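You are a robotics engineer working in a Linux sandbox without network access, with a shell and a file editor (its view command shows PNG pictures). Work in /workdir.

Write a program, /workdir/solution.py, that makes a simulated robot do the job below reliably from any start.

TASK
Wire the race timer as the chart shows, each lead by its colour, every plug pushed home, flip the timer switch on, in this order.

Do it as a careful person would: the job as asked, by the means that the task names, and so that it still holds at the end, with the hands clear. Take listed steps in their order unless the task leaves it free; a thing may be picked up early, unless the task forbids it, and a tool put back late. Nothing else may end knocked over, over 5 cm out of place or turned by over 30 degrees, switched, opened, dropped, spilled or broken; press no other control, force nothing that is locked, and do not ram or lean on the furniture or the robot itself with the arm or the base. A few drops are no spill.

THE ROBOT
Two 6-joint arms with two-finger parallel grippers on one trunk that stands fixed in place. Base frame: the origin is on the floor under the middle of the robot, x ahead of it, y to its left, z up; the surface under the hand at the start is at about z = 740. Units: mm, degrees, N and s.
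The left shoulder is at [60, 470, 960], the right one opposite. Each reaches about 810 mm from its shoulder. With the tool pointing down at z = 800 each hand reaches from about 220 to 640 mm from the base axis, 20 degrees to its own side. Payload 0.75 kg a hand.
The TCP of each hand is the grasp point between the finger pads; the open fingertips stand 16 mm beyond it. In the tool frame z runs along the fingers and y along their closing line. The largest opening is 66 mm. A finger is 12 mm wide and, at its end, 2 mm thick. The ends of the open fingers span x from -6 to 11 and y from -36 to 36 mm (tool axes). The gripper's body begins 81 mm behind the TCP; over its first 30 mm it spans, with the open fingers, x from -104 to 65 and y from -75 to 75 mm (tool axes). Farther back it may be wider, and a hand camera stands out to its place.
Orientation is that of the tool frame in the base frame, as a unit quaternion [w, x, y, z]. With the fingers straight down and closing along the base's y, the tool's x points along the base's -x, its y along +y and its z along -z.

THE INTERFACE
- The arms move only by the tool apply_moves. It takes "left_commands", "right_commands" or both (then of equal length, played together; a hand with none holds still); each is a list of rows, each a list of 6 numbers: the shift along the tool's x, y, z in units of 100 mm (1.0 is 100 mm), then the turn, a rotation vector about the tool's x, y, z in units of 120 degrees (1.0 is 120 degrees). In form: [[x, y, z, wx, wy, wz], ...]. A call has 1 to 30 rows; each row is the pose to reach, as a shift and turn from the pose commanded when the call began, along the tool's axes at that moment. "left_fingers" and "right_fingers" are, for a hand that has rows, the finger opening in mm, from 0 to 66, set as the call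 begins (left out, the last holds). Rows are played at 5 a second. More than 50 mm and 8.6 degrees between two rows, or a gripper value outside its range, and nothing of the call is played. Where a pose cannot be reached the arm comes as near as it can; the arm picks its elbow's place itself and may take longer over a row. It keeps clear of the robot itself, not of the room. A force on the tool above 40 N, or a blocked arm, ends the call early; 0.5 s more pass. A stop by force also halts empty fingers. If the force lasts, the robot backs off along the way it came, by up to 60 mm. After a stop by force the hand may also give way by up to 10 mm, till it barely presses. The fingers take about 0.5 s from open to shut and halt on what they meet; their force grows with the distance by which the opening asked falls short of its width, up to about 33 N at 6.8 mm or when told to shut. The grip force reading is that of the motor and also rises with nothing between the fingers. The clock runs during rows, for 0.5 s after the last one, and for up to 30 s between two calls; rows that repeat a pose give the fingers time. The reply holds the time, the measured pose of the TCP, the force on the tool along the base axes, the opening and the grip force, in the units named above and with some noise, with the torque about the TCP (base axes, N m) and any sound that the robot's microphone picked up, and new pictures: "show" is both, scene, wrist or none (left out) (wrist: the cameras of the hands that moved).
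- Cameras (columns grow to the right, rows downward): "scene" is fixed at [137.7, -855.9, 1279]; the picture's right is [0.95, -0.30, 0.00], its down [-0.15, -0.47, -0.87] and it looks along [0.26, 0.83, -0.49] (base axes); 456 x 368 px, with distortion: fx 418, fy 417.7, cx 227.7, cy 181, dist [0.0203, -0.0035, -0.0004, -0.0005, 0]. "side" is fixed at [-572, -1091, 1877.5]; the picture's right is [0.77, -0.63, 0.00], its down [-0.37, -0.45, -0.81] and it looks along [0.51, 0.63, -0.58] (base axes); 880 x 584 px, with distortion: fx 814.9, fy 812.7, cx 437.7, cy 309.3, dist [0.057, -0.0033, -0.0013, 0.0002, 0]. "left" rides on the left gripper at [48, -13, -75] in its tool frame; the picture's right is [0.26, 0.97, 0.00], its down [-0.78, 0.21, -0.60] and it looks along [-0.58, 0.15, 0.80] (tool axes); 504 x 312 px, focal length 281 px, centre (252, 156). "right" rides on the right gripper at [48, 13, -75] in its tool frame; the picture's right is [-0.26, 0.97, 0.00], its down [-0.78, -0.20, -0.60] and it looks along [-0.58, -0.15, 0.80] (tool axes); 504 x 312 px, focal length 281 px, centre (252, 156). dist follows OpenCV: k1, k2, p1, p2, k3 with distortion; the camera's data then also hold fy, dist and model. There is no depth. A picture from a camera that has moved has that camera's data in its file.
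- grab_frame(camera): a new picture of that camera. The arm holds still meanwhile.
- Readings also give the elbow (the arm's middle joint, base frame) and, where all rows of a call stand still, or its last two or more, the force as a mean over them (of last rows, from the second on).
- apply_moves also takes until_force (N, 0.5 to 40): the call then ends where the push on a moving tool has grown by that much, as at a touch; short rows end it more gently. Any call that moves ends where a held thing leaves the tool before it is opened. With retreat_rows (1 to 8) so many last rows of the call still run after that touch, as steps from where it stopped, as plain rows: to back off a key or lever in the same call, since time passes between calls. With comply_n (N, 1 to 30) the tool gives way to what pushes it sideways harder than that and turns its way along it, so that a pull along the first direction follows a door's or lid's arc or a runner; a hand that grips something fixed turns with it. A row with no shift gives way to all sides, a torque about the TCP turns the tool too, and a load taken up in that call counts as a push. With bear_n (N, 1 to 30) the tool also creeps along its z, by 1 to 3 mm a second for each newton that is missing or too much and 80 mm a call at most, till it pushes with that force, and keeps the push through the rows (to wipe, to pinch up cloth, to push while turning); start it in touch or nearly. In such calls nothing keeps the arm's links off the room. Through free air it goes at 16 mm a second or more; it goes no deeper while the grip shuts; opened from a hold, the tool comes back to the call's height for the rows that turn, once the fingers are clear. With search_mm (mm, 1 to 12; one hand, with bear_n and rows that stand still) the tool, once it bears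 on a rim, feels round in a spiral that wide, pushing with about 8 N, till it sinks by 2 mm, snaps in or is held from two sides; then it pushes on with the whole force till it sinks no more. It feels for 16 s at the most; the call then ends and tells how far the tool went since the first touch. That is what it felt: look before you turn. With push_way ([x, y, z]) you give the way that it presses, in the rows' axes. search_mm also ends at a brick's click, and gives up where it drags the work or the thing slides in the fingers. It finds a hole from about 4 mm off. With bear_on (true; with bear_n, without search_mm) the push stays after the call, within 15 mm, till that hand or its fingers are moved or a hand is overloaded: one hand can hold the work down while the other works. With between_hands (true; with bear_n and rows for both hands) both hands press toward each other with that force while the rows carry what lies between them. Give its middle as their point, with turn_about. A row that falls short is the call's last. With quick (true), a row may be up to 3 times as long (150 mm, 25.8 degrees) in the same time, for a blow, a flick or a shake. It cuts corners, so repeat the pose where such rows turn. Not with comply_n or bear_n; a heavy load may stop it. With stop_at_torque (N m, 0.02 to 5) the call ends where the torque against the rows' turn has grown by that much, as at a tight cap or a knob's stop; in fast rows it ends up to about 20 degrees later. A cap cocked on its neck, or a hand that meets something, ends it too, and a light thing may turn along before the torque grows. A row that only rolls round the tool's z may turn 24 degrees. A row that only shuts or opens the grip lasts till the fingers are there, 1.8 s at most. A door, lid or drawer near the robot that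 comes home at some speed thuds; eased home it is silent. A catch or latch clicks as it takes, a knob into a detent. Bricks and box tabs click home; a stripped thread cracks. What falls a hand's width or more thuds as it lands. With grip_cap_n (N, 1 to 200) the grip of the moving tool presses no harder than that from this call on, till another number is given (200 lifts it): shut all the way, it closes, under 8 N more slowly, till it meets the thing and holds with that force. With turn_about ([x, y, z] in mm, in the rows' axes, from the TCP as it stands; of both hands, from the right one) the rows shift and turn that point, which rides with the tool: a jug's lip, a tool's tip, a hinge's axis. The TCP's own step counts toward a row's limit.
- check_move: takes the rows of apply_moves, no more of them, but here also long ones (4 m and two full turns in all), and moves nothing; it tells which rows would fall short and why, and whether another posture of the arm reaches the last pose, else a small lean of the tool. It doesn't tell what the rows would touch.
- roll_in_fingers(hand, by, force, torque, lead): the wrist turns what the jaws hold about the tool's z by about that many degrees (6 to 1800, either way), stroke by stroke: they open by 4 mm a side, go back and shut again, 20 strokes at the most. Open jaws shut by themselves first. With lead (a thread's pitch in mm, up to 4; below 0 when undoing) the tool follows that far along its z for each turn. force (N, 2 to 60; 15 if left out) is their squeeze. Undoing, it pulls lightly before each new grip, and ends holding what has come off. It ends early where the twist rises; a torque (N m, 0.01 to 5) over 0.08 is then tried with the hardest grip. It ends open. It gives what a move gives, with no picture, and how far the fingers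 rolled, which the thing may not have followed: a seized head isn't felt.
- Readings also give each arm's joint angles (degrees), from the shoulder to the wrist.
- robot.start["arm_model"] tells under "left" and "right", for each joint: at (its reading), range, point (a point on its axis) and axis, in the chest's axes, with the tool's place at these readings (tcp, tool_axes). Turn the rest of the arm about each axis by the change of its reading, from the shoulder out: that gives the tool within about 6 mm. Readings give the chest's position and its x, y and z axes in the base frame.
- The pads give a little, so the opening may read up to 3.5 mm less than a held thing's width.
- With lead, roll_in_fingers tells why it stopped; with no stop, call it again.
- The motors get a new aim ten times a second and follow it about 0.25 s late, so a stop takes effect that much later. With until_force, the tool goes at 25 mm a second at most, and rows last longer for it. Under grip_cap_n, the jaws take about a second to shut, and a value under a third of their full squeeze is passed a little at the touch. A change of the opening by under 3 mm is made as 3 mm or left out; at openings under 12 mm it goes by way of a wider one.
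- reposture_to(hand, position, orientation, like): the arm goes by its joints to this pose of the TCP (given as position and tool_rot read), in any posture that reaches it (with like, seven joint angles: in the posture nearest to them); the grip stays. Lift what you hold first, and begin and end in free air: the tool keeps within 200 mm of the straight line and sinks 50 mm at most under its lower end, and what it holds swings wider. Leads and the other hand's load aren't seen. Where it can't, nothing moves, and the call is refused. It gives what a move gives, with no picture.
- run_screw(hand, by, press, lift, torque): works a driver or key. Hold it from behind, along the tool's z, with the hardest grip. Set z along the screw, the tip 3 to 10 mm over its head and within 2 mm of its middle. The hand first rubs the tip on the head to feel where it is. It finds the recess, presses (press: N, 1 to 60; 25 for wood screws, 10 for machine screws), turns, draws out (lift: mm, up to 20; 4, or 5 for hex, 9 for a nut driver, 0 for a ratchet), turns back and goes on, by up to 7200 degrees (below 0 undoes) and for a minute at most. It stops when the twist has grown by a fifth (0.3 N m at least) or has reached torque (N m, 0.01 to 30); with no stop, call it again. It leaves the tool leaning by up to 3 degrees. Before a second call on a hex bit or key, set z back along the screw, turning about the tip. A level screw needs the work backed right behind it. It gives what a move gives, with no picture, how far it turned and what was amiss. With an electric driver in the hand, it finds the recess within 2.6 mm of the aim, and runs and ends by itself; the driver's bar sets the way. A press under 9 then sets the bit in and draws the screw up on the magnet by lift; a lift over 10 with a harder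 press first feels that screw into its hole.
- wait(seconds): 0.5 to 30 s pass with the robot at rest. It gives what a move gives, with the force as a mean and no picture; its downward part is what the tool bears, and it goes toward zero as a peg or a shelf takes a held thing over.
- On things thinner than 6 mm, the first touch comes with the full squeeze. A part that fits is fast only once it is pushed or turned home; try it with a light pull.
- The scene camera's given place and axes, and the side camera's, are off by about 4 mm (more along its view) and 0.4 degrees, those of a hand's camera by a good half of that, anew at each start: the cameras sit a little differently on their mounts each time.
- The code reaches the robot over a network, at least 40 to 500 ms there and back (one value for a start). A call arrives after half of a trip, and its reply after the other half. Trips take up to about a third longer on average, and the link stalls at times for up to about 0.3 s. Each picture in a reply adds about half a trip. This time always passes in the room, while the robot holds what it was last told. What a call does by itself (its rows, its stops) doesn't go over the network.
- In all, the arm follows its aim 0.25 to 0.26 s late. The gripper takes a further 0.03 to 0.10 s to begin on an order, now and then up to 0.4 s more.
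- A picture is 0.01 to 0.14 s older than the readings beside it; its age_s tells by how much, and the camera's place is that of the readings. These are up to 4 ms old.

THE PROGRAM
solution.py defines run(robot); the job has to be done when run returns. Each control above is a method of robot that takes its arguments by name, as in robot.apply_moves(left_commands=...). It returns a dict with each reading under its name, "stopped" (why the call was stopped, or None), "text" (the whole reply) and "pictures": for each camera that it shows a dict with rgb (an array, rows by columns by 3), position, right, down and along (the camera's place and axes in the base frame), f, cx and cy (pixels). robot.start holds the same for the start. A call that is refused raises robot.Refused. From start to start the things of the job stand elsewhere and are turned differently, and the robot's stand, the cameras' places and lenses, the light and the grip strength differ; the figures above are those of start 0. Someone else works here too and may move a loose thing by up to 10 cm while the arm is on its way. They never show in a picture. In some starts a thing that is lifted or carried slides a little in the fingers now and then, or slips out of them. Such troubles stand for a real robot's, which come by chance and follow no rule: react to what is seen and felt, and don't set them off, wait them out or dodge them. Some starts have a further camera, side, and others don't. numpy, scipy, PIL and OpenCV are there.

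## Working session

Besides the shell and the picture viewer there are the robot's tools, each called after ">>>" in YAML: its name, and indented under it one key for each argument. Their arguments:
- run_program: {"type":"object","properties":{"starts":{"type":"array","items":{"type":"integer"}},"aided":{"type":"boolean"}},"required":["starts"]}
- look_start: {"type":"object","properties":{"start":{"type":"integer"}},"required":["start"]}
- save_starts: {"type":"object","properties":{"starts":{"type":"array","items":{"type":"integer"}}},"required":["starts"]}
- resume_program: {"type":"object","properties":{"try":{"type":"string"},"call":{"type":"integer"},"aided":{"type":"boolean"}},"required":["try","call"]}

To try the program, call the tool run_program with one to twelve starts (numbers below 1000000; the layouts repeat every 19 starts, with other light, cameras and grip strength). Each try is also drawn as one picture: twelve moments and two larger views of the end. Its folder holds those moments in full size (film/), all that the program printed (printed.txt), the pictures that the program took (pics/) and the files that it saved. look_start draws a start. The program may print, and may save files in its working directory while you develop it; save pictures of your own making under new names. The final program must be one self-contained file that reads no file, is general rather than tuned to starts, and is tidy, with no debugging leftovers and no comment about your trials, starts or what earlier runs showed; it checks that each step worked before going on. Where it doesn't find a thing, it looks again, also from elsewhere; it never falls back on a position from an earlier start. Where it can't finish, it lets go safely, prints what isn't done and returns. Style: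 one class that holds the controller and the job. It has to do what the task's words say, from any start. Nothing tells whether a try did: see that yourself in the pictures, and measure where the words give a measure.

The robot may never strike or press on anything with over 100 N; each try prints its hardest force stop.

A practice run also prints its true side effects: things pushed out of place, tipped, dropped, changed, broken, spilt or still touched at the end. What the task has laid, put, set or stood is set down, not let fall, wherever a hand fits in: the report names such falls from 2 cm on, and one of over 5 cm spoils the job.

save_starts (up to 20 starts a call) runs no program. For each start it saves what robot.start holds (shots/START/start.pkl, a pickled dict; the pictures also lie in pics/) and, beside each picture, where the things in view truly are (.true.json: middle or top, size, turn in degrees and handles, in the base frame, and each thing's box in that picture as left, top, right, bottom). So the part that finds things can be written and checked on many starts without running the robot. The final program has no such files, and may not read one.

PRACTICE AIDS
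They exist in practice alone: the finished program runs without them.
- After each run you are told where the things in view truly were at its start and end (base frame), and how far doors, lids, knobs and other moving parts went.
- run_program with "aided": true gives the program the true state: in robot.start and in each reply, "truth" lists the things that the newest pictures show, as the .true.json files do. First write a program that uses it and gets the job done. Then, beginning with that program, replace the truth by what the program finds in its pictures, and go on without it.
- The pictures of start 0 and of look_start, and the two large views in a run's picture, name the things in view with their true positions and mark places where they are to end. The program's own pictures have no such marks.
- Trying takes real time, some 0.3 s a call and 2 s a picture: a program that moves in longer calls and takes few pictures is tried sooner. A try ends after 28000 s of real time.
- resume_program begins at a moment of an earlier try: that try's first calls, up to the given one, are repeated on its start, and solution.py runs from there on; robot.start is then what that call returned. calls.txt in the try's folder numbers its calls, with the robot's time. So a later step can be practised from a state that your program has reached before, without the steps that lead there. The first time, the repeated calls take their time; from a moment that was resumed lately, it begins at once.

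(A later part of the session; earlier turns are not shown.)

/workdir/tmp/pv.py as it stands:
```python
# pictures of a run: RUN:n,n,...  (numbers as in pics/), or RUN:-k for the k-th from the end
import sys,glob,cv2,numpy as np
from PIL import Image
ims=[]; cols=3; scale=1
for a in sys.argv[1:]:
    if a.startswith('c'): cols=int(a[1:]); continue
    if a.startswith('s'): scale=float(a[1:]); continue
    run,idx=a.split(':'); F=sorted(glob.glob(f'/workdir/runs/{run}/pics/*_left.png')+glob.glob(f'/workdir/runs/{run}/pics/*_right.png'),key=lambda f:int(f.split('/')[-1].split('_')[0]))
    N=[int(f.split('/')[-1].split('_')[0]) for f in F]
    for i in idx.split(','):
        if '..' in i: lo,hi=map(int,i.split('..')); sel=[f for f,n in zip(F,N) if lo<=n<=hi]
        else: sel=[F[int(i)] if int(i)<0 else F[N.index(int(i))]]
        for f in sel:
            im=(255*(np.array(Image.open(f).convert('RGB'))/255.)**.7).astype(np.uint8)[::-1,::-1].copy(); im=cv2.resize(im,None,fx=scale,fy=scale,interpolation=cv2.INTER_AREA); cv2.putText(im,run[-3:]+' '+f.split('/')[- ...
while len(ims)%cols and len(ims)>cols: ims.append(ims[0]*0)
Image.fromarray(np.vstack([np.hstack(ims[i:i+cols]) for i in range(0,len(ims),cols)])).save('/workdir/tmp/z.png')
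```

View /workdir/tmp/z.png

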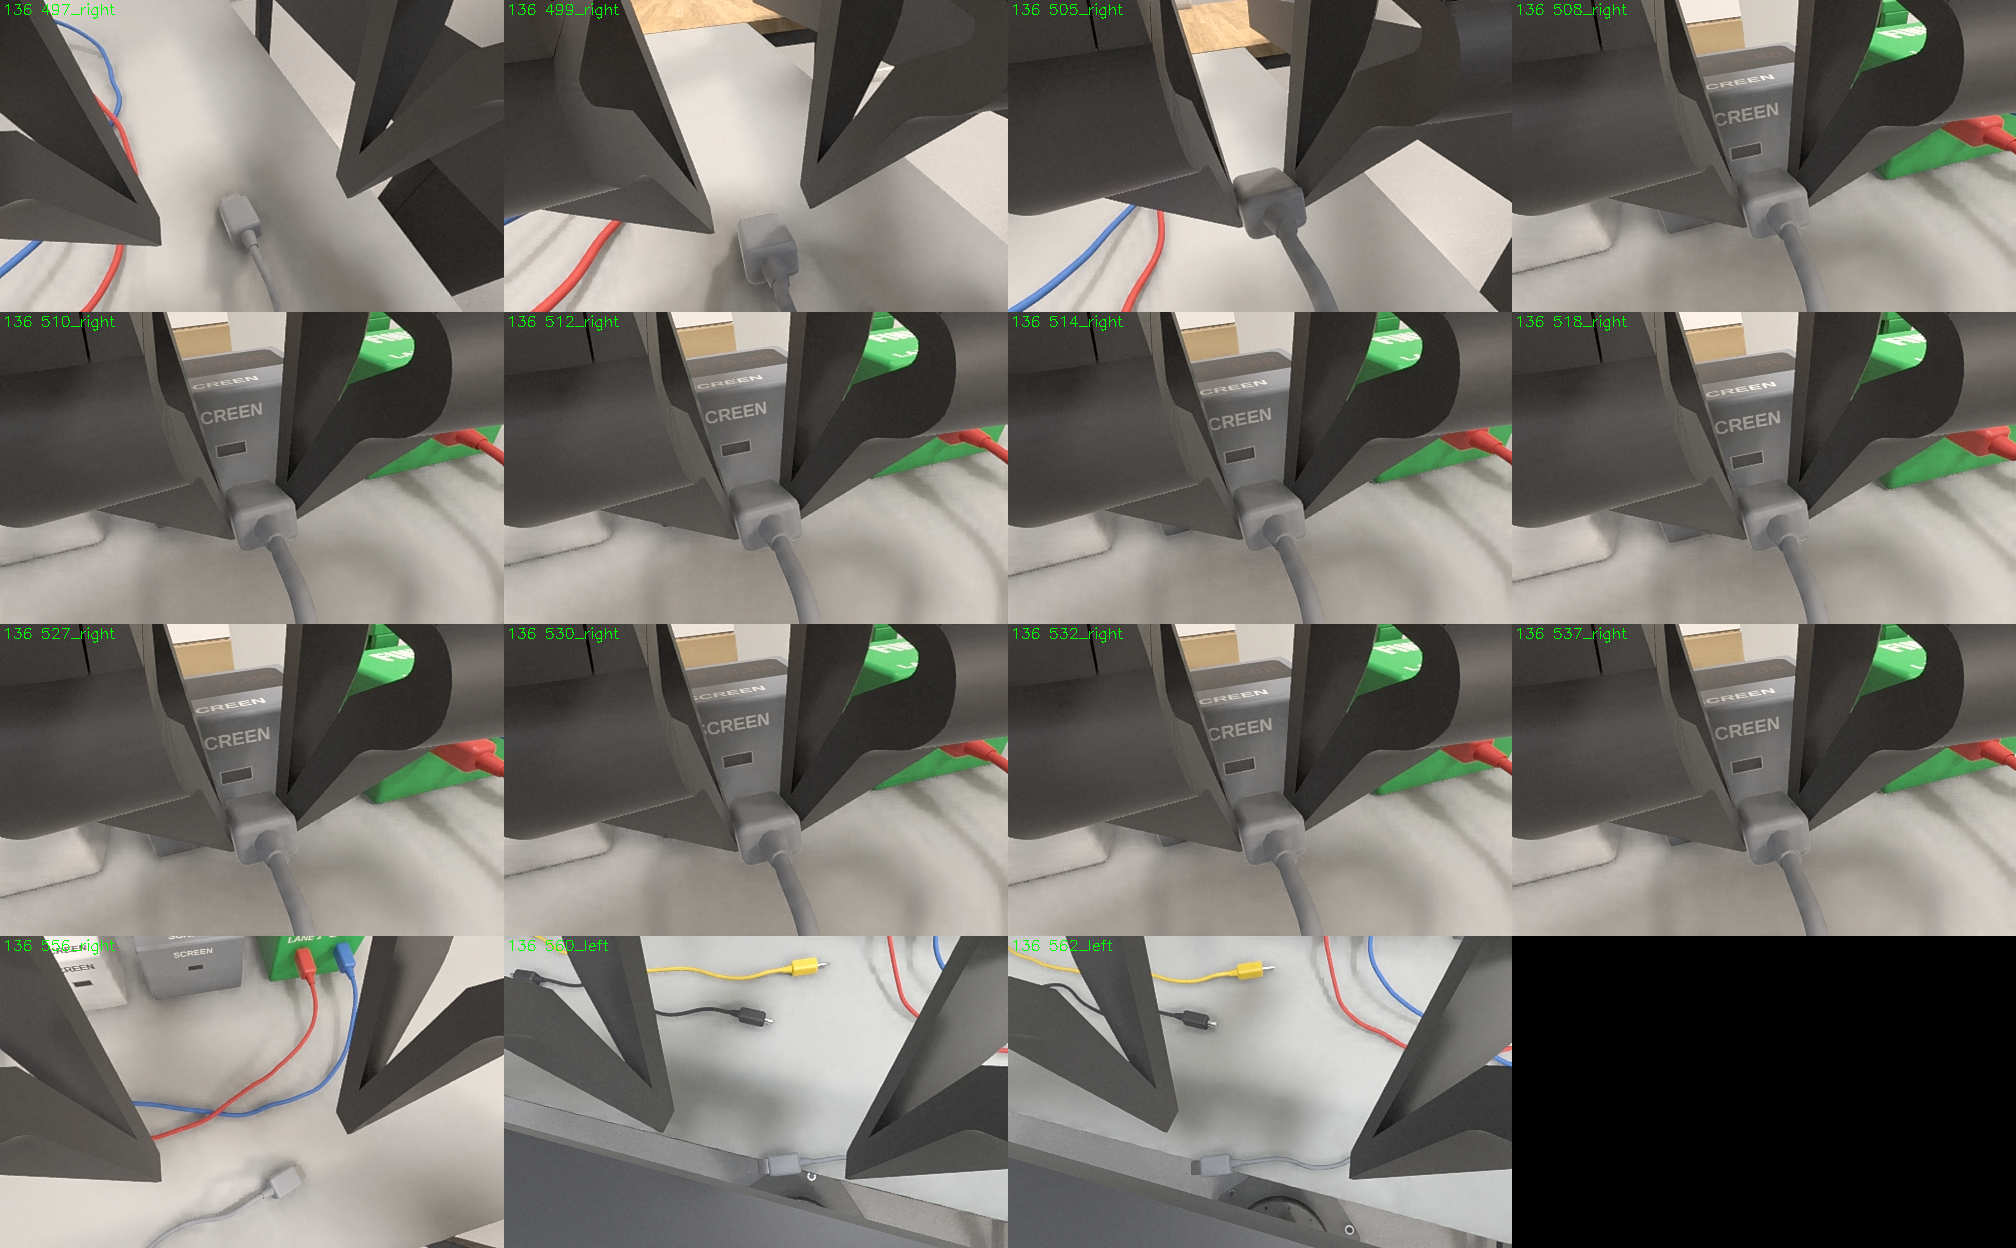

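```bash
cd /workdir && python tmp/pv.py 038_start136:565..630 c4 s0.8 && cat parts/d_cord.py
```

```text
# ---------------------------------------------------------------- how the cords lie

# A spot is a plug's x, y and heading. A cord is a row of points from one plug's middle to the other's.
CORD_POINTS = 21
# How far apart the plugs of a straight lead are, and how far its loop reaches once it is plugged in.
LENGTHS = {"yellow": 399.0, "red": 428.0, "blue": 428.0, "black": 273.0, "grey": 273.0}
LOOP_REACH = {"yellow": 165.0, "red": 165.0, "blue": 165.0, "black": 138.0, "grey": 138.0}
# The leads in the order of wiring. Each has the socket to be filled first, the hand on whose side
# its other end trails meanwhile, and where its first plug should set out from: x, least and most y.
APPROACHES = {"blue": ("timer lane 2", "right", -140, -70, -20), "red": ("finish lane 1", "left", -185, -80, 80),
              "grey": ("screen", "left", -195, -60, 80), "black": ("timer power", "left", -145, 60, 110),
              "yellow": ("timer gate", "left", -180, -50, 60)}
# A lead is in the way of what comes nearer to it than this.
NEAR = 36.0
TABLE_LOW, TABLE_HIGH = np.array([-276.0, -600.0]), np.array([315.0, 600.0])
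# The heights of a plug's middle while it is carried over the loops, and the most while its lead hangs from it.
CARRY_HEIGHT, HOIST_HEIGHT = 65.0, 465.0
# How far behind a held plug its stiff cord bends down.
OVERHANG = 45.0
# How far back and how high a plug is on its way down to a lane, in lengths of its lead.
DESCENT = np.array([(0.9, 0.95), (0.72, 0.83), (0.47, 0.65), (0.25, 0.45), (0.09, 0.27)])


def toward(heading):
    return np.stack([np.cos(np.radians(heading)), np.sin(np.radians(heading))], -1)


def bearing(vectors):
    return np.degrees(np.arctan2(vectors[..., 1], vectors[..., 0]))


def excess(values, allowed, scale):
    """A cost that is zero up to what is allowed, and one at a scale beyond that."""
    return np.maximum(0, (values - allowed) / scale) ** 2


def cheapest(moves):
    return min(moves, key=lambda move: move["cost"], default=None)


def spot_of(plug):
    return np.r_[plug[:2, 3], heading_of(plug)]


def spot_pose(spots, height=BODY_HEIGHT / 2):
    return heading_pose(np.multiply(spots, (1, 1, 0)) + (0, 0, height), np.asarray(spots)[..., 2])


def end_spots(cord):
    """The spots of the plugs at the start and at the end of a cord."""
    return np.c_[cord[[0, -1]], bearing(cord[[0, -1]] - cord[[1, -2]])]


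def resample(path, count, length=np.inf):
    """So many evenly spaced points along a path, or along its first length."""
    arc = np.r_[0, np.cumsum(np.linalg.norm(np.diff(path, axis=0), axis=1) + 1e-6)]
    return np.transpose([np.interp(np.linspace(0, min(length, arc[-1]), count), arc, values) for values in path.T])


def curved_cord(one, other, length):
    """The smooth curve of about the cord's length that joins the rear ends of plugs at two spots."""
    share, handles = np.linspace(0, 1, 43)[:, None], np.linspace(0.2, 2.5, 47)[:, None, None] * length
    curves = ((1 - share) ** 2 * ((1 + 2 * share) * one[:2] - share * handles * toward(one[2]))
              + share ** 2 * ((3 - 2 * share) * other[:2] - (1 - share) * handles * toward(other[2])))
    lengths = np.linalg.norm(np.diff(curves, axis=1), axis=2).sum(1)
    return resample(curves[np.argmin(abs(lengths - length) + 0.007 * abs(handles.ravel() - length))], CORD_POINTS)


def straight_cord(spots, length):
    """The cords that trail straight behind plugs at spots."""
    return spots[..., None, :2] - np.linspace(0, length, CORD_POINTS)[:, None] * toward(spots[..., None, 2])


def winding(cord):
    """Through how many degrees a cord bends in all."""
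    return abs(wrap(np.diff(bearing(np.diff(cord, axis=0))))).sum()


def distance_from(points, cords):
    """For each point of the cords, how far it is from the nearest of the points."""
    return KDTree(points).query(cords)[0]


def loop_depth(colour, points):
    """How deep points lie within the loop that a lead makes once it is plugged in; below zero outside it."""
    low, high = sorted(y for y, wanted in SOCKETS.values() if wanted == colour)
    radius = min((high - low) / 2, 120)
    beyond = radius + np.stack([-points[..., 0] - LOOP_REACH[colour],
                                np.maximum(low - points[..., 1], points[..., 1] - high)], -1)
    return radius - np.linalg.norm(np.maximum(beyond, 0), axis=-1) - np.minimum(beyond.max(-1), 0)


def table_room(points):
    """How far points are from the table's edges and from what stands on it."""
    gaps = [np.linalg.norm(np.maximum(0, np.maximum(low - points, points - high)), axis=-1)
            for low, high in OBSTACLES[..., :2]]
    return np.min(gaps + [np.minimum(points - TABLE_LOW, TABLE_HIGH - points).min(-1)], 0)


def all_lanes(colour):
    """The spots behind which a lead has room to lie straight, and its cords there."""
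    spots = np.array(list(itertools.product(range(-195, 240, 25), range(-550, 551, 20), range(-120, 121, 10))), float)
    cords = straight_cord(spots, LENGTHS[colour])
    roomy = table_room(cords).min(1) > 45
    return spots[roomy], cords[roomy]


def unreadiness(colour, cords):
    """The cost of drawing a lead to its first socket, by the plug at the start of each of the cords."""
    _, hand, x, least, most = APPROACHES[colour]
    near, far = cords[..., 0, :], cords[..., -1, :]
    return (excess(abs(near[..., 0] - x), 15, 20) + excess(abs(far[..., 0] - x), 25, 50)
            + excess(abs(near[..., 1] - (least + most) / 2), (most - least) / 2, 25)
            + excess(SIDE[hand] * (near[..., 1] - far[..., 1]), -0.75 * LENGTHS[colour], 30))


def way_out(spot):
    """Where a plug is once it is drawn back from the boxes."""
    return np.r_[spot[0] if abs(spot[1]) > 420 else min(spot[0], -85), spot[1:]]


def plugging_path(start, socket):
    """The spots that take a plug before a socket; from far off it draws its lead along in front of the loops."""
    out, before = way_out(start), np.array([-92, SOCKETS[socket][0], 0])
    first, hand = APPROACHES[SOCKETS[socket][1]][:2]
    if socket == first and SIDE[hand] * (out[1] - before[1]) > 80:
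        return np.array([out, (out[0], before[1] + 25 * SIDE[hand], -60 * SIDE[hand]), before])
    return np.array([out, (out + before) / 2, before])


def retreat_spot(colour):
    """Where a lead's first plug can be put down from before its socket, without pushing the cord back."""
    socket, hand, x = APPROACHES[colour][:3]
    return np.array([x, SOCKETS[socket][0] - 35 * SIDE[hand], -75 * SIDE[hand]])


def drawn_cord(cord, socket):
    """About how a cord lies once the plug at its start is drawn into a socket."""
    path = np.vstack([home_pose(socket)[:2, 3], (-92, SOCKETS[socket][0]), cord[CORD_POINTS // 3:]])
    return resample(path, CORD_POINTS, LENGTHS[SOCKETS[socket][1]])


def room_needed(colour, cord, sockets):
    """Points on the table that a lead passes or covers while it goes from lying so into the sockets."""
    grid = np.array(list(itertools.product(range(-200, 0, 15), range(-330, 300, 15))), float)
    points = [resample(cord, 40)]
    for socket in sockets:
        points += [resample(plugging_path(end_spots(cord)[0], socket)[:, :2], 20), grid[loop_depth(colour, grid) > 0]]
        cord = drawn_cord(cord, socket)[::-1]
        points += [cord] * (socket != sockets[-1])
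    return np.vstack(points)


def hoist_height(colour):
    return min(LENGTHS[colour] + 100, HOIST_HEIGHT)


def laying_arc(colour, lane):
    """The places through which a plug comes down on a lane, so that its hanging lead settles straight behind it."""
    backs, heights = LENGTHS[colour] * DESCENT.T
    return np.c_[lane[:2] - np.outer(np.r_[backs[0], backs], toward(lane[2])), np.r_[hoist_height(colour), heights]]


def breaks_in(table, colour):
    """The places on the table's map at which the picture of a vivid lead is cut by something that lies on it."""
    pieces, count = ndimage.label(table["likeness"][colour] > 0.5, np.ones((3, 3)))
    reached = sum((ndimage.distance_transform_edt(pieces != piece) < 22 for piece in range(1, count + 1)
                   if (pieces == piece).sum() > 30), np.zeros(pieces.shape))
    return table["corner"] + np.argwhere((reached > 1) & (table["seen"] > 0))
```

View /workdir/tmp/z.png

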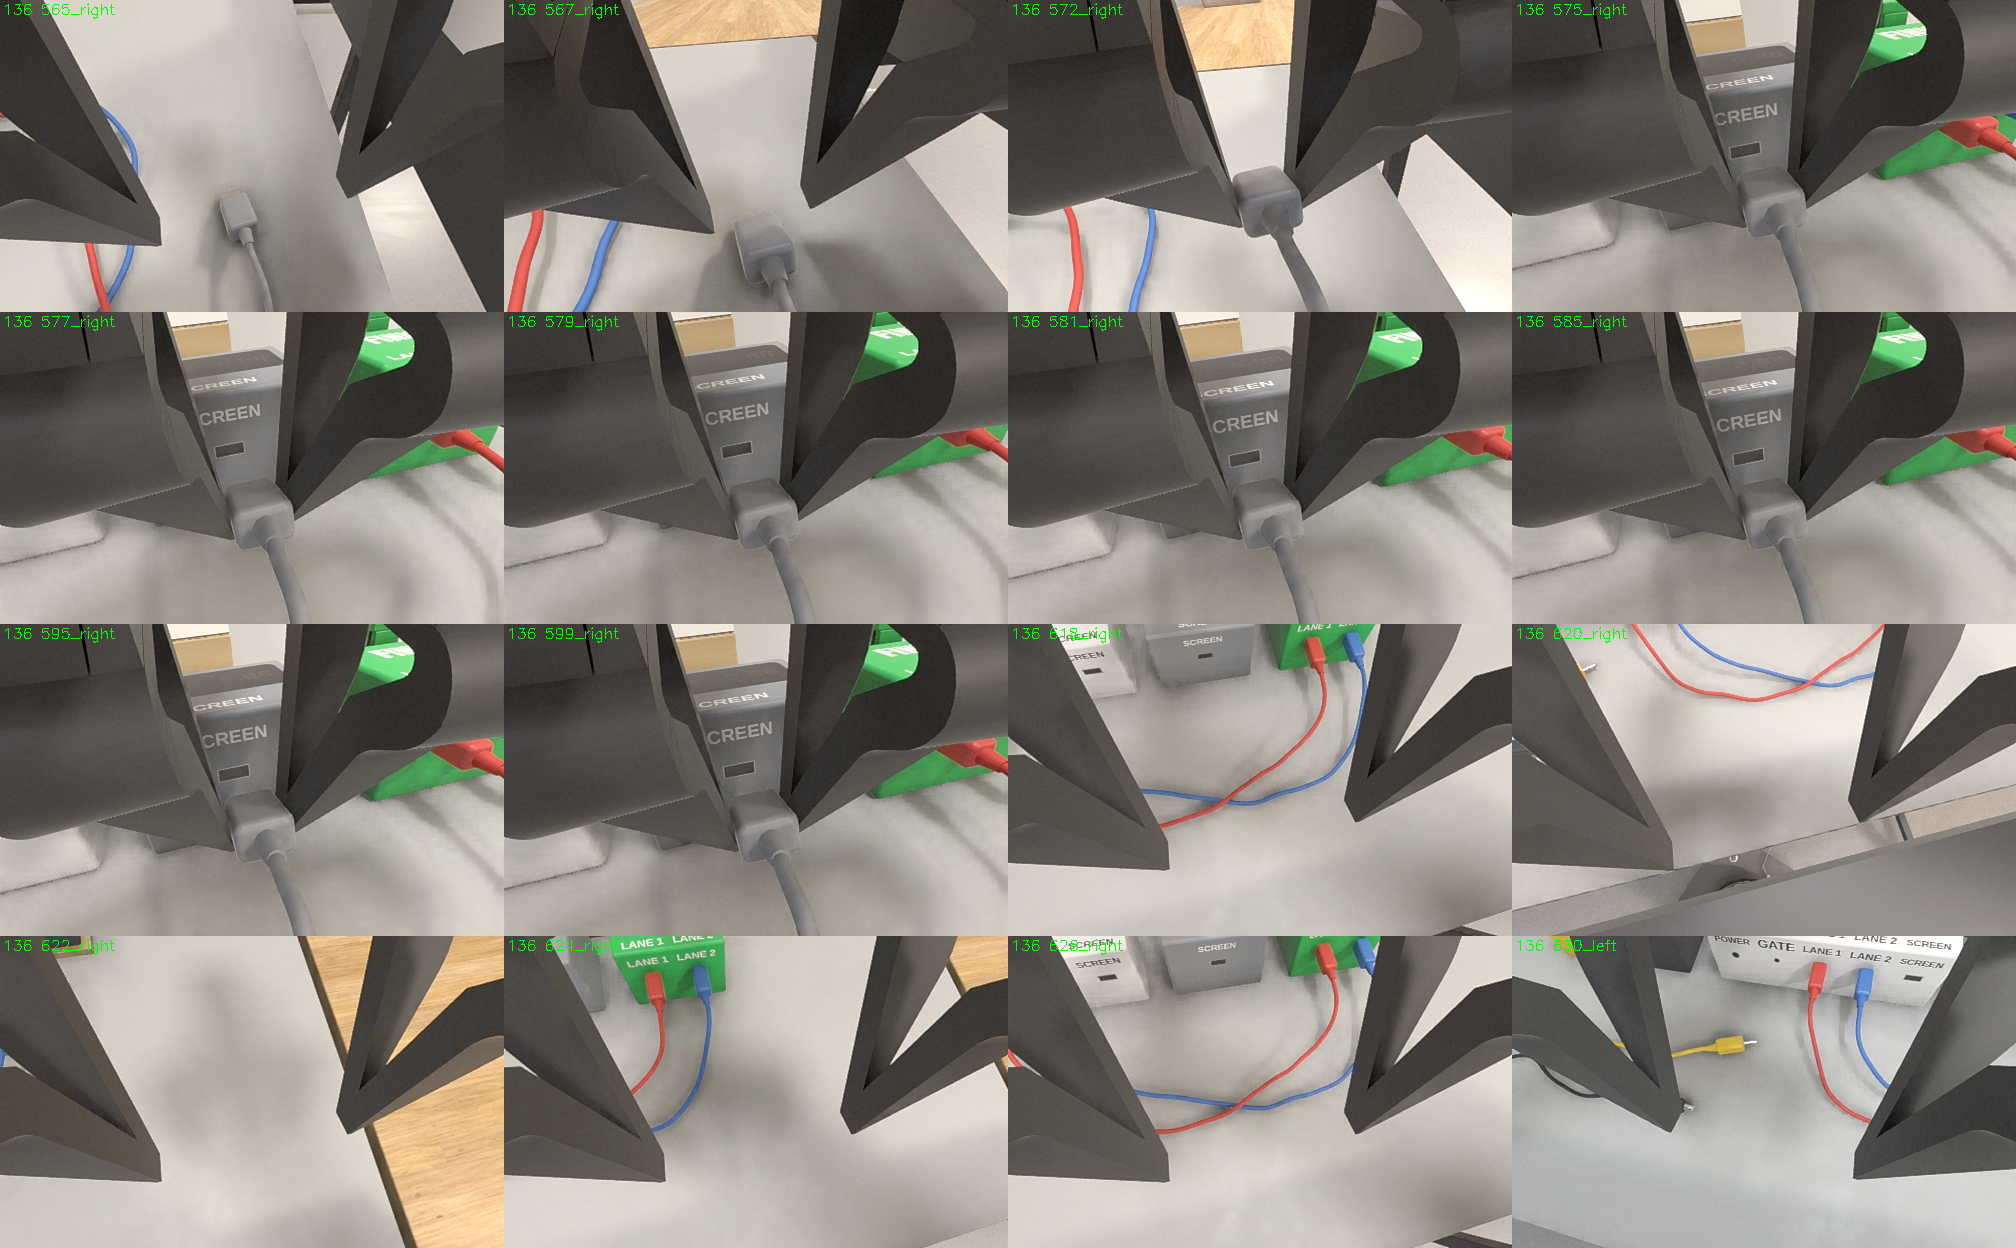

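```bash
cd /workdir && cat parts/c_plug.py
```

```text
# ---------------------------------------------------------------- finding the plugs

# A plug's frame lies in the middle of its body, x toward its tip and z up.
BODY_LENGTH, BODY_HEIGHT, BODY_RADIUS, SLEEVE_LENGTH = 26.0, 13.0, 2.0, 10.0
# Width of the body and length of the pin of each lead's plugs.
PLUGS = {"yellow": (13.0, 14.0), "red": (13.0, 14.0), "blue": (13.0, 14.0),
         "black": (13.0, 10.0), "grey": (18.0, 9.0)}
VIVID = ("red", "blue", "yellow")
# How far a plug may be from where it is expected: when spotted, under the hand, in the fingers, in a socket.
LYING_SPREADS = np.array([3.0, 3.0, 1.0, 4.0, 4.0, 8.0])
CLOSE_SPREADS = np.array([4.0, 3.5, 0.3, 3.0, 3.0, 4.0])
HELD_SPREADS = np.array([3.5, 0.5, 0.8, 0.5, 2.0, 0.5])
SEATED_SPREADS = np.array([4.0, 0.8, 0.4, 2.0, 2.0, 2.0])
# The part of the table where leads are looked for.
MAP_LOW, MAP_HIGH = np.array([-280, -596]), np.array([280, 596])


def body_half(colour):
    return np.array([BODY_LENGTH, PLUGS[colour][0], BODY_HEIGHT]) / 2


def tip_of(colour):
    return np.array([BODY_LENGTH / 2 + PLUGS[colour][1], 0, 0])


def lying(plug):
    """The pose of a plug that lies flat on the table."""
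    return heading_pose((*plug[:2, 3], BODY_HEIGHT / 2), heading_of(plug))


def hold_pose(tilt, lean=0):
    """The tool in the frame of a plug that it holds, the fingertips level with the plug's underside."""
    tool = tool_pose((0, 0, 0), 0, tilt)
    corner = (0.15 * tilt - 6.7, 0, -BODY_HEIGHT / 2) - place(tool, (TIP_REAR, 0, TIP_DEPTH))
    return heading_pose((0, 0, 10 * abs(math.sin(math.radians(lean)))), 0, 0, lean) @ shifted(tool, *corner)


def plug_at(colour, tip):
    """The pose of a plug that points into the boxes, by the place of its tip."""
    return pose(tip - tip_of(colour))


def home_pose(socket):
    return plug_at(SOCKETS[socket][1], socket_place(socket) + (PLUGS[SOCKETS[socket][1]][1], 0, 0))


def plug_edges(colour, eye):
    """Points on the edges of a plug's body and sleeve that an eye in its frame sees."""
    half = body_half(colour)
    points, tangents, weights = block_edges(-half, half, BODY_RADIUS, eye, 1.0)
    weights = np.where(weights < 1, 0.3, 1.0)
    side = np.array([0, eye[2], -eye[1]]) / np.hypot(eye[1], eye[2])
    back = np.tile(np.linspace(1.5, SLEEVE_LENGTH - 1, 6), 2)[:, None]
    sleeve = (-half[0] - back) * (1, 0, 0) + side * (3.7 - 0.12 * back) * np.repeat([[1], [-1]], 6, 0)
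    seen = ~behind_block(sleeve, eye, -half, half)
    sleeve_reach = np.array([[-half[0] - SLEEVE_LENGTH - 15, -3.9, -3.9], [-half[0] - 0.2, 3.9, 3.9]])
    clear = ~behind_block(points, eye, *sleeve_reach)
    return (np.vstack([points[clear], sleeve[seen]]),
            np.vstack([tangents[clear], np.tile((1.0, 0, 0), (seen.sum(), 1))]),
            np.r_[weights[clear], np.full(seen.sum(), 0.4)])


def search_plug(view, colour, expected, spreads):
    """The shift of a plug, in its own axes, that lays its edges best on the picture's."""
    camera = inverse(expected) @ view["pose"]
    points, tangents, weights = plug_edges(colour, camera[:3, 3])
    weights = weights * np.where(tangents[:, 0] == 1, 1, 2)
    normals = edge_normals(view, points, tangents, camera)[1]
    ranges = [0.8 * np.arange(-int(3 * spread), int(3 * spread) + 1) for spread in spreads]
    shifts = np.reshape(np.meshgrid(*ranges), (3, -1)).T
    pixels = project(view, points + shifts[:, None], camera)
    soft = cv2.GaussianBlur(view["even"], (0, 0), 0.8)
    contrast = np.linalg.norm(sample(soft, pixels + 1.7 * normals) - sample(soft, pixels - 1.7 * normals), axis=2)
    clearness = np.where(in_sight(view, pixels), ramp(contrast, 2, 30) ** 0.5, 0.3) @ weights / weights.sum()
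    return shifts[np.argmax(clearness - 0.008 * ((shifts / spreads) ** 2).sum(1))]


def fit_plug(view, colour, expected, spreads, shift=(0, 0, 0)):
    """A plug's pose by its edges, and the share of its outline that fits.

    A glossy side mirrors the table, so that the body looks narrower than it is: its width is fitted too.
    """
    def marks(values, points):
        sides = np.clip(points[:, 1] / 5, -1, 1) * (abs(points[:, 0]) < BODY_LENGTH / 2 - 1)
        return place(expected @ nudge(np.eye(4), values), points + np.outer(sides, (0, values[6], 0)))

    step = np.r_[shift, np.zeros(4)]
    for reach in (4, 3, 2, 2):
        plug = expected @ nudge(np.eye(4), step)
        points, tangents, weights = plug_edges(colour, place(inverse(plug), view["pose"][:3, 3]))
        pixels, normals = edge_normals(view, marks(step, points), tangents @ plug[:3, :3].T)
        seen = in_sight(view, pixels)
        points, pixels, normals, weights = points[seen], pixels[seen], normals[seen], weights[seen]
        found, contrast = find_edges(view, pixels, normals, reach)
        step, _, errors = robust_fit(lambda values: ((project(view, marks(values, points)) - found) * normals).sum(1),
                                     0.6 * weights * np.minimum(1, contrast / 8), 0.3 * reach,
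                                     step, np.diag(np.r_[spreads, 0.4] ** -2))
    outline = weights == 1
    fitting = ((np.abs(errors) < 1.0) & (contrast > 0))[outline].sum() / max(20, outline.sum())
    return expected @ nudge(np.eye(4), step), fitting


def measure_plug(view, colour, expected, spreads):
    """Search for a plug near where it is expected, then fit it."""
    return fit_plug(view, colour, expected, spreads, search_plug(view, colour, expected, spreads[:3]))


def table_map(view, blocks):
    """The table in a view, in cells of 1 mm; blocks hide what is behind them.

    Gives the place of the first cell, which cells are seen, how much each looks like each lead,
    and the edges at the height of a plug's middle and top. Gives None if no table is seen.
    """
    cells = np.stack(np.meshgrid(*map(np.arange, MAP_LOW, MAP_HIGH, (4, 4)), [0.0], indexing="ij"), -1)[:, :, 0]
    cells, eye = cells + (1.5, 1.5, BODY_HEIGHT / 2), view["pose"][:3, 3]
    seen = in_sight(view, project(view, cells)) & ((cells - eye) @ view["pose"][:3, 2] > 20)
    seen &= np.linalg.norm(cells - eye, axis=2) < min(2 * eye[2], 450)
    for low, high in blocks:
        seen[seen] = ~behind_block(cells[seen], eye, low - 3, high + 3)
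    if seen.sum() < 50:
        return None
    window = ndimage.find_objects(np.uint8(seen))[0]
    cells, seen = cells[window], seen[window]

    def grow(image, how=cv2.INTER_LINEAR):
        return cv2.resize(np.float32(image), None, fx=4, fy=4, interpolation=how)

    picture = cv2.GaussianBlur(np.log(view["rgb"] + np.float32(12)), (0, 0), 130 / eye[2])
    levels = [cv2.remap(picture, grow(project(view, cells + (0, 0, rise))), None, cv2.INTER_LINEAR)
              for rise in (0, BODY_HEIGHT / 2 - 0.6)]
    small, bare = cv2.resize(levels[0], None, fx=0.25, fy=0.25, interpolation=cv2.INTER_AREA), seen
    for spread in (10, 6, 4, 3):
        weight = np.float32(bare + 1e-4 * seen)
        table = cv2.GaussianBlur(small * weight[..., None], (0, 0), spread)
        table /= cv2.GaussianBlur(weight, (0, 0), spread)[..., None] + 1e-9
        bare = seen & ((small - table).min(2) > -0.06)
    red, green, blue = cv2.split(levels[0] - grow(table))
    dark = -(red + green + blue) / 3
    neutral = ramp(np.maximum(abs(blue - red), abs(red - green)), 0.3, 0.2)
    likeness = {"red": ramp(red - np.maximum(green, blue), 0.2, 0.5),
                "blue": ramp(blue - red, 0.3, 0.55),
                "yellow": ramp(green - blue, 0.25, 0.55) * ramp(red - green, -0.15, -0.05),
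                "black": ramp(dark, 0.45, 0.8) * neutral,
                "grey": ramp(dark + 3 * (blue - red), 0.1, 0.3) * ramp(dark, 1.1, 0.85) * neutral}
    vivid = np.max([likeness["red"], likeness["blue"], likeness["yellow"], ramp(dark, 0.9, 1.1)], 0)
    disc = cv2.getStructuringElement(cv2.MORPH_ELLIPSE, (13, 13))
    likeness["black"] = cv2.morphologyEx(likeness["black"], cv2.MORPH_CLOSE, disc) * ramp(dark, 0.05, 0.2)
    likeness["grey"] *= 1 - cv2.dilate(vivid, np.ones((5, 5), np.uint8))
    seen = grow(seen, cv2.INTER_NEAREST)
    return {"corner": cells[0, 0, :2] - 1.5, "seen": seen,
            "likeness": {colour: values * seen for colour, values in likeness.items()},
            "edges": np.vstack([edge_maps(level - cv2.GaussianBlur(level, (0, 0), 4), seen, 0.008, 0.04, 0.8)
                                for level in levels])}


def plug_pattern(colour):
    """Marks of a plug seen from above, as rows of x, y, weight, and the map that shows the mark.

    Maps 0 and 12 show edges along the plug at the height of its middle and top, 18 those across it, 24 its colour.
    """
    length, width = body_half(colour)[:2] - 0.6
    groups = ((0.30, 12, np.linspace(-10, 10, 6), (-width, width)),
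              (0.20, 18, (-length, length), np.linspace(2.5 - width, width - 2.5, 4)),
              (0.12, 0, (-16, -19, -22), (-3.2, 3.2)), (0.12, 0, (-26, -29, -32, -35), (-2.2, 2.2)),
              (0.13, 24, (-9, -3, 3, 9), (2 - width, width - 2)), (0.13, 24, (-17, -21, -25, -29, -33), (0,)),
              (-0.12, 24, (30, 34, 38), (0,)), (-0.12, 24, (-30, -24, 19), (-11, 11)))
    return np.array([(x, y, weight / len(xs) / len(ys), kind)
                     for weight, kind, xs, ys in groups for x in xs for y in ys])


def spot_plugs(table, colour, count):
    """The poses on the table's map that look most like a plug, each with its score."""
    likeness = table["likeness"][colour]
    cells = 2 * np.argwhere(cv2.blur(likeness, (13, 13))[::2, ::2] > 0.45)
    maps = np.pad(np.vstack([table["edges"], likeness[None]]), ((0, 0), (40, 40), (40, 40)))
    pattern, headings, scores = plug_pattern(colour), np.arange(0, 360, 7.5), []
    for heading in headings:
        rows, columns = 40 + np.round(about(2, heading)[:2, :2] @ pattern[:, :2].T).astype(int)
        kinds = pattern[:, 3].astype(int)
        kinds = np.where(kinds < 24, kinds // 12 * 12 + (kinds - round(heading / 15)) % 12, 24)
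        scores.append(maps[kinds, cells[:, :1] + rows, cells[:, 1:] + columns] @ pattern[:, 2])
    headings, scores, spots = headings[np.argmax(scores, 0)], np.max(scores, 0, initial=0), []
    while len(spots) < count and scores.max(initial=0) > 0.6:
        best = scores.argmax()
        spots.append((spot_pose(np.r_[table["corner"] + cells[best], headings[best]]), scores[best]))
        scores[np.linalg.norm(cells - cells[best], axis=1) < 20] = 0
    return spots


def find_plugs(view, table):
    """The loose plugs in a view, the clearest first, each with its colour, pose and the crowding round it."""
    found, kept = [], []
    for colour in PLUGS:
        for plug, score in spot_plugs(table, colour, 4):
            plug, fitting = fit_plug(view, colour, plug, LYING_SPREADS)
            found.append({"colour": colour, "pose": plug,
                          "quality": (2 * score + fitting) / 3 - 0.15 * (not wholly_seen(table, plug))})
    for plug in sorted(found, key=lambda plug: -plug["quality"]):
        if plug["quality"] > 0.6 and not any(same_plug(plug, other) for other in kept):
            unclear = (plug["colour"], "grey", "black" if plug["colour"] == "grey" else None)
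            others = np.max([values for colour, values in table["likeness"].items() if colour not in unclear], 0)
            reach = PLUGS[plug["colour"]][0] / 2 + 8
            beside = on_map(table, others, plug["pose"], np.arange(-14, 9), np.arange(-reach, reach))
            plug["crowding"] = beside.sum() / 40
            kept.append(plug)
    return kept


def on_map(table, image, plug, xs, ys):
    """A map's values on a grid that is given in a plug's frame; zero off the map."""
    grid = place(plug, np.reshape(np.meshgrid(xs, ys, [0]), (3, -1)).T)[:, :2] - table["corner"]
    return ndimage.map_coordinates(image, grid.T, order=0)


def wholly_seen(table, plug):
    return on_map(table, table["seen"], plug, (-28, 0, 22), (-6, 6)).all()


def same_plug(one, other):
    gap = np.linalg.norm((one["pose"] - other["pose"])[:2, 3])
    return gap < (32 if one["colour"] == other["colour"] else 13)


def unmoved(one, other):
    return np.linalg.norm((one - other)[:2, 3]) < 10 and abs(wrap(heading_of(one) - heading_of(other))) < 20
```

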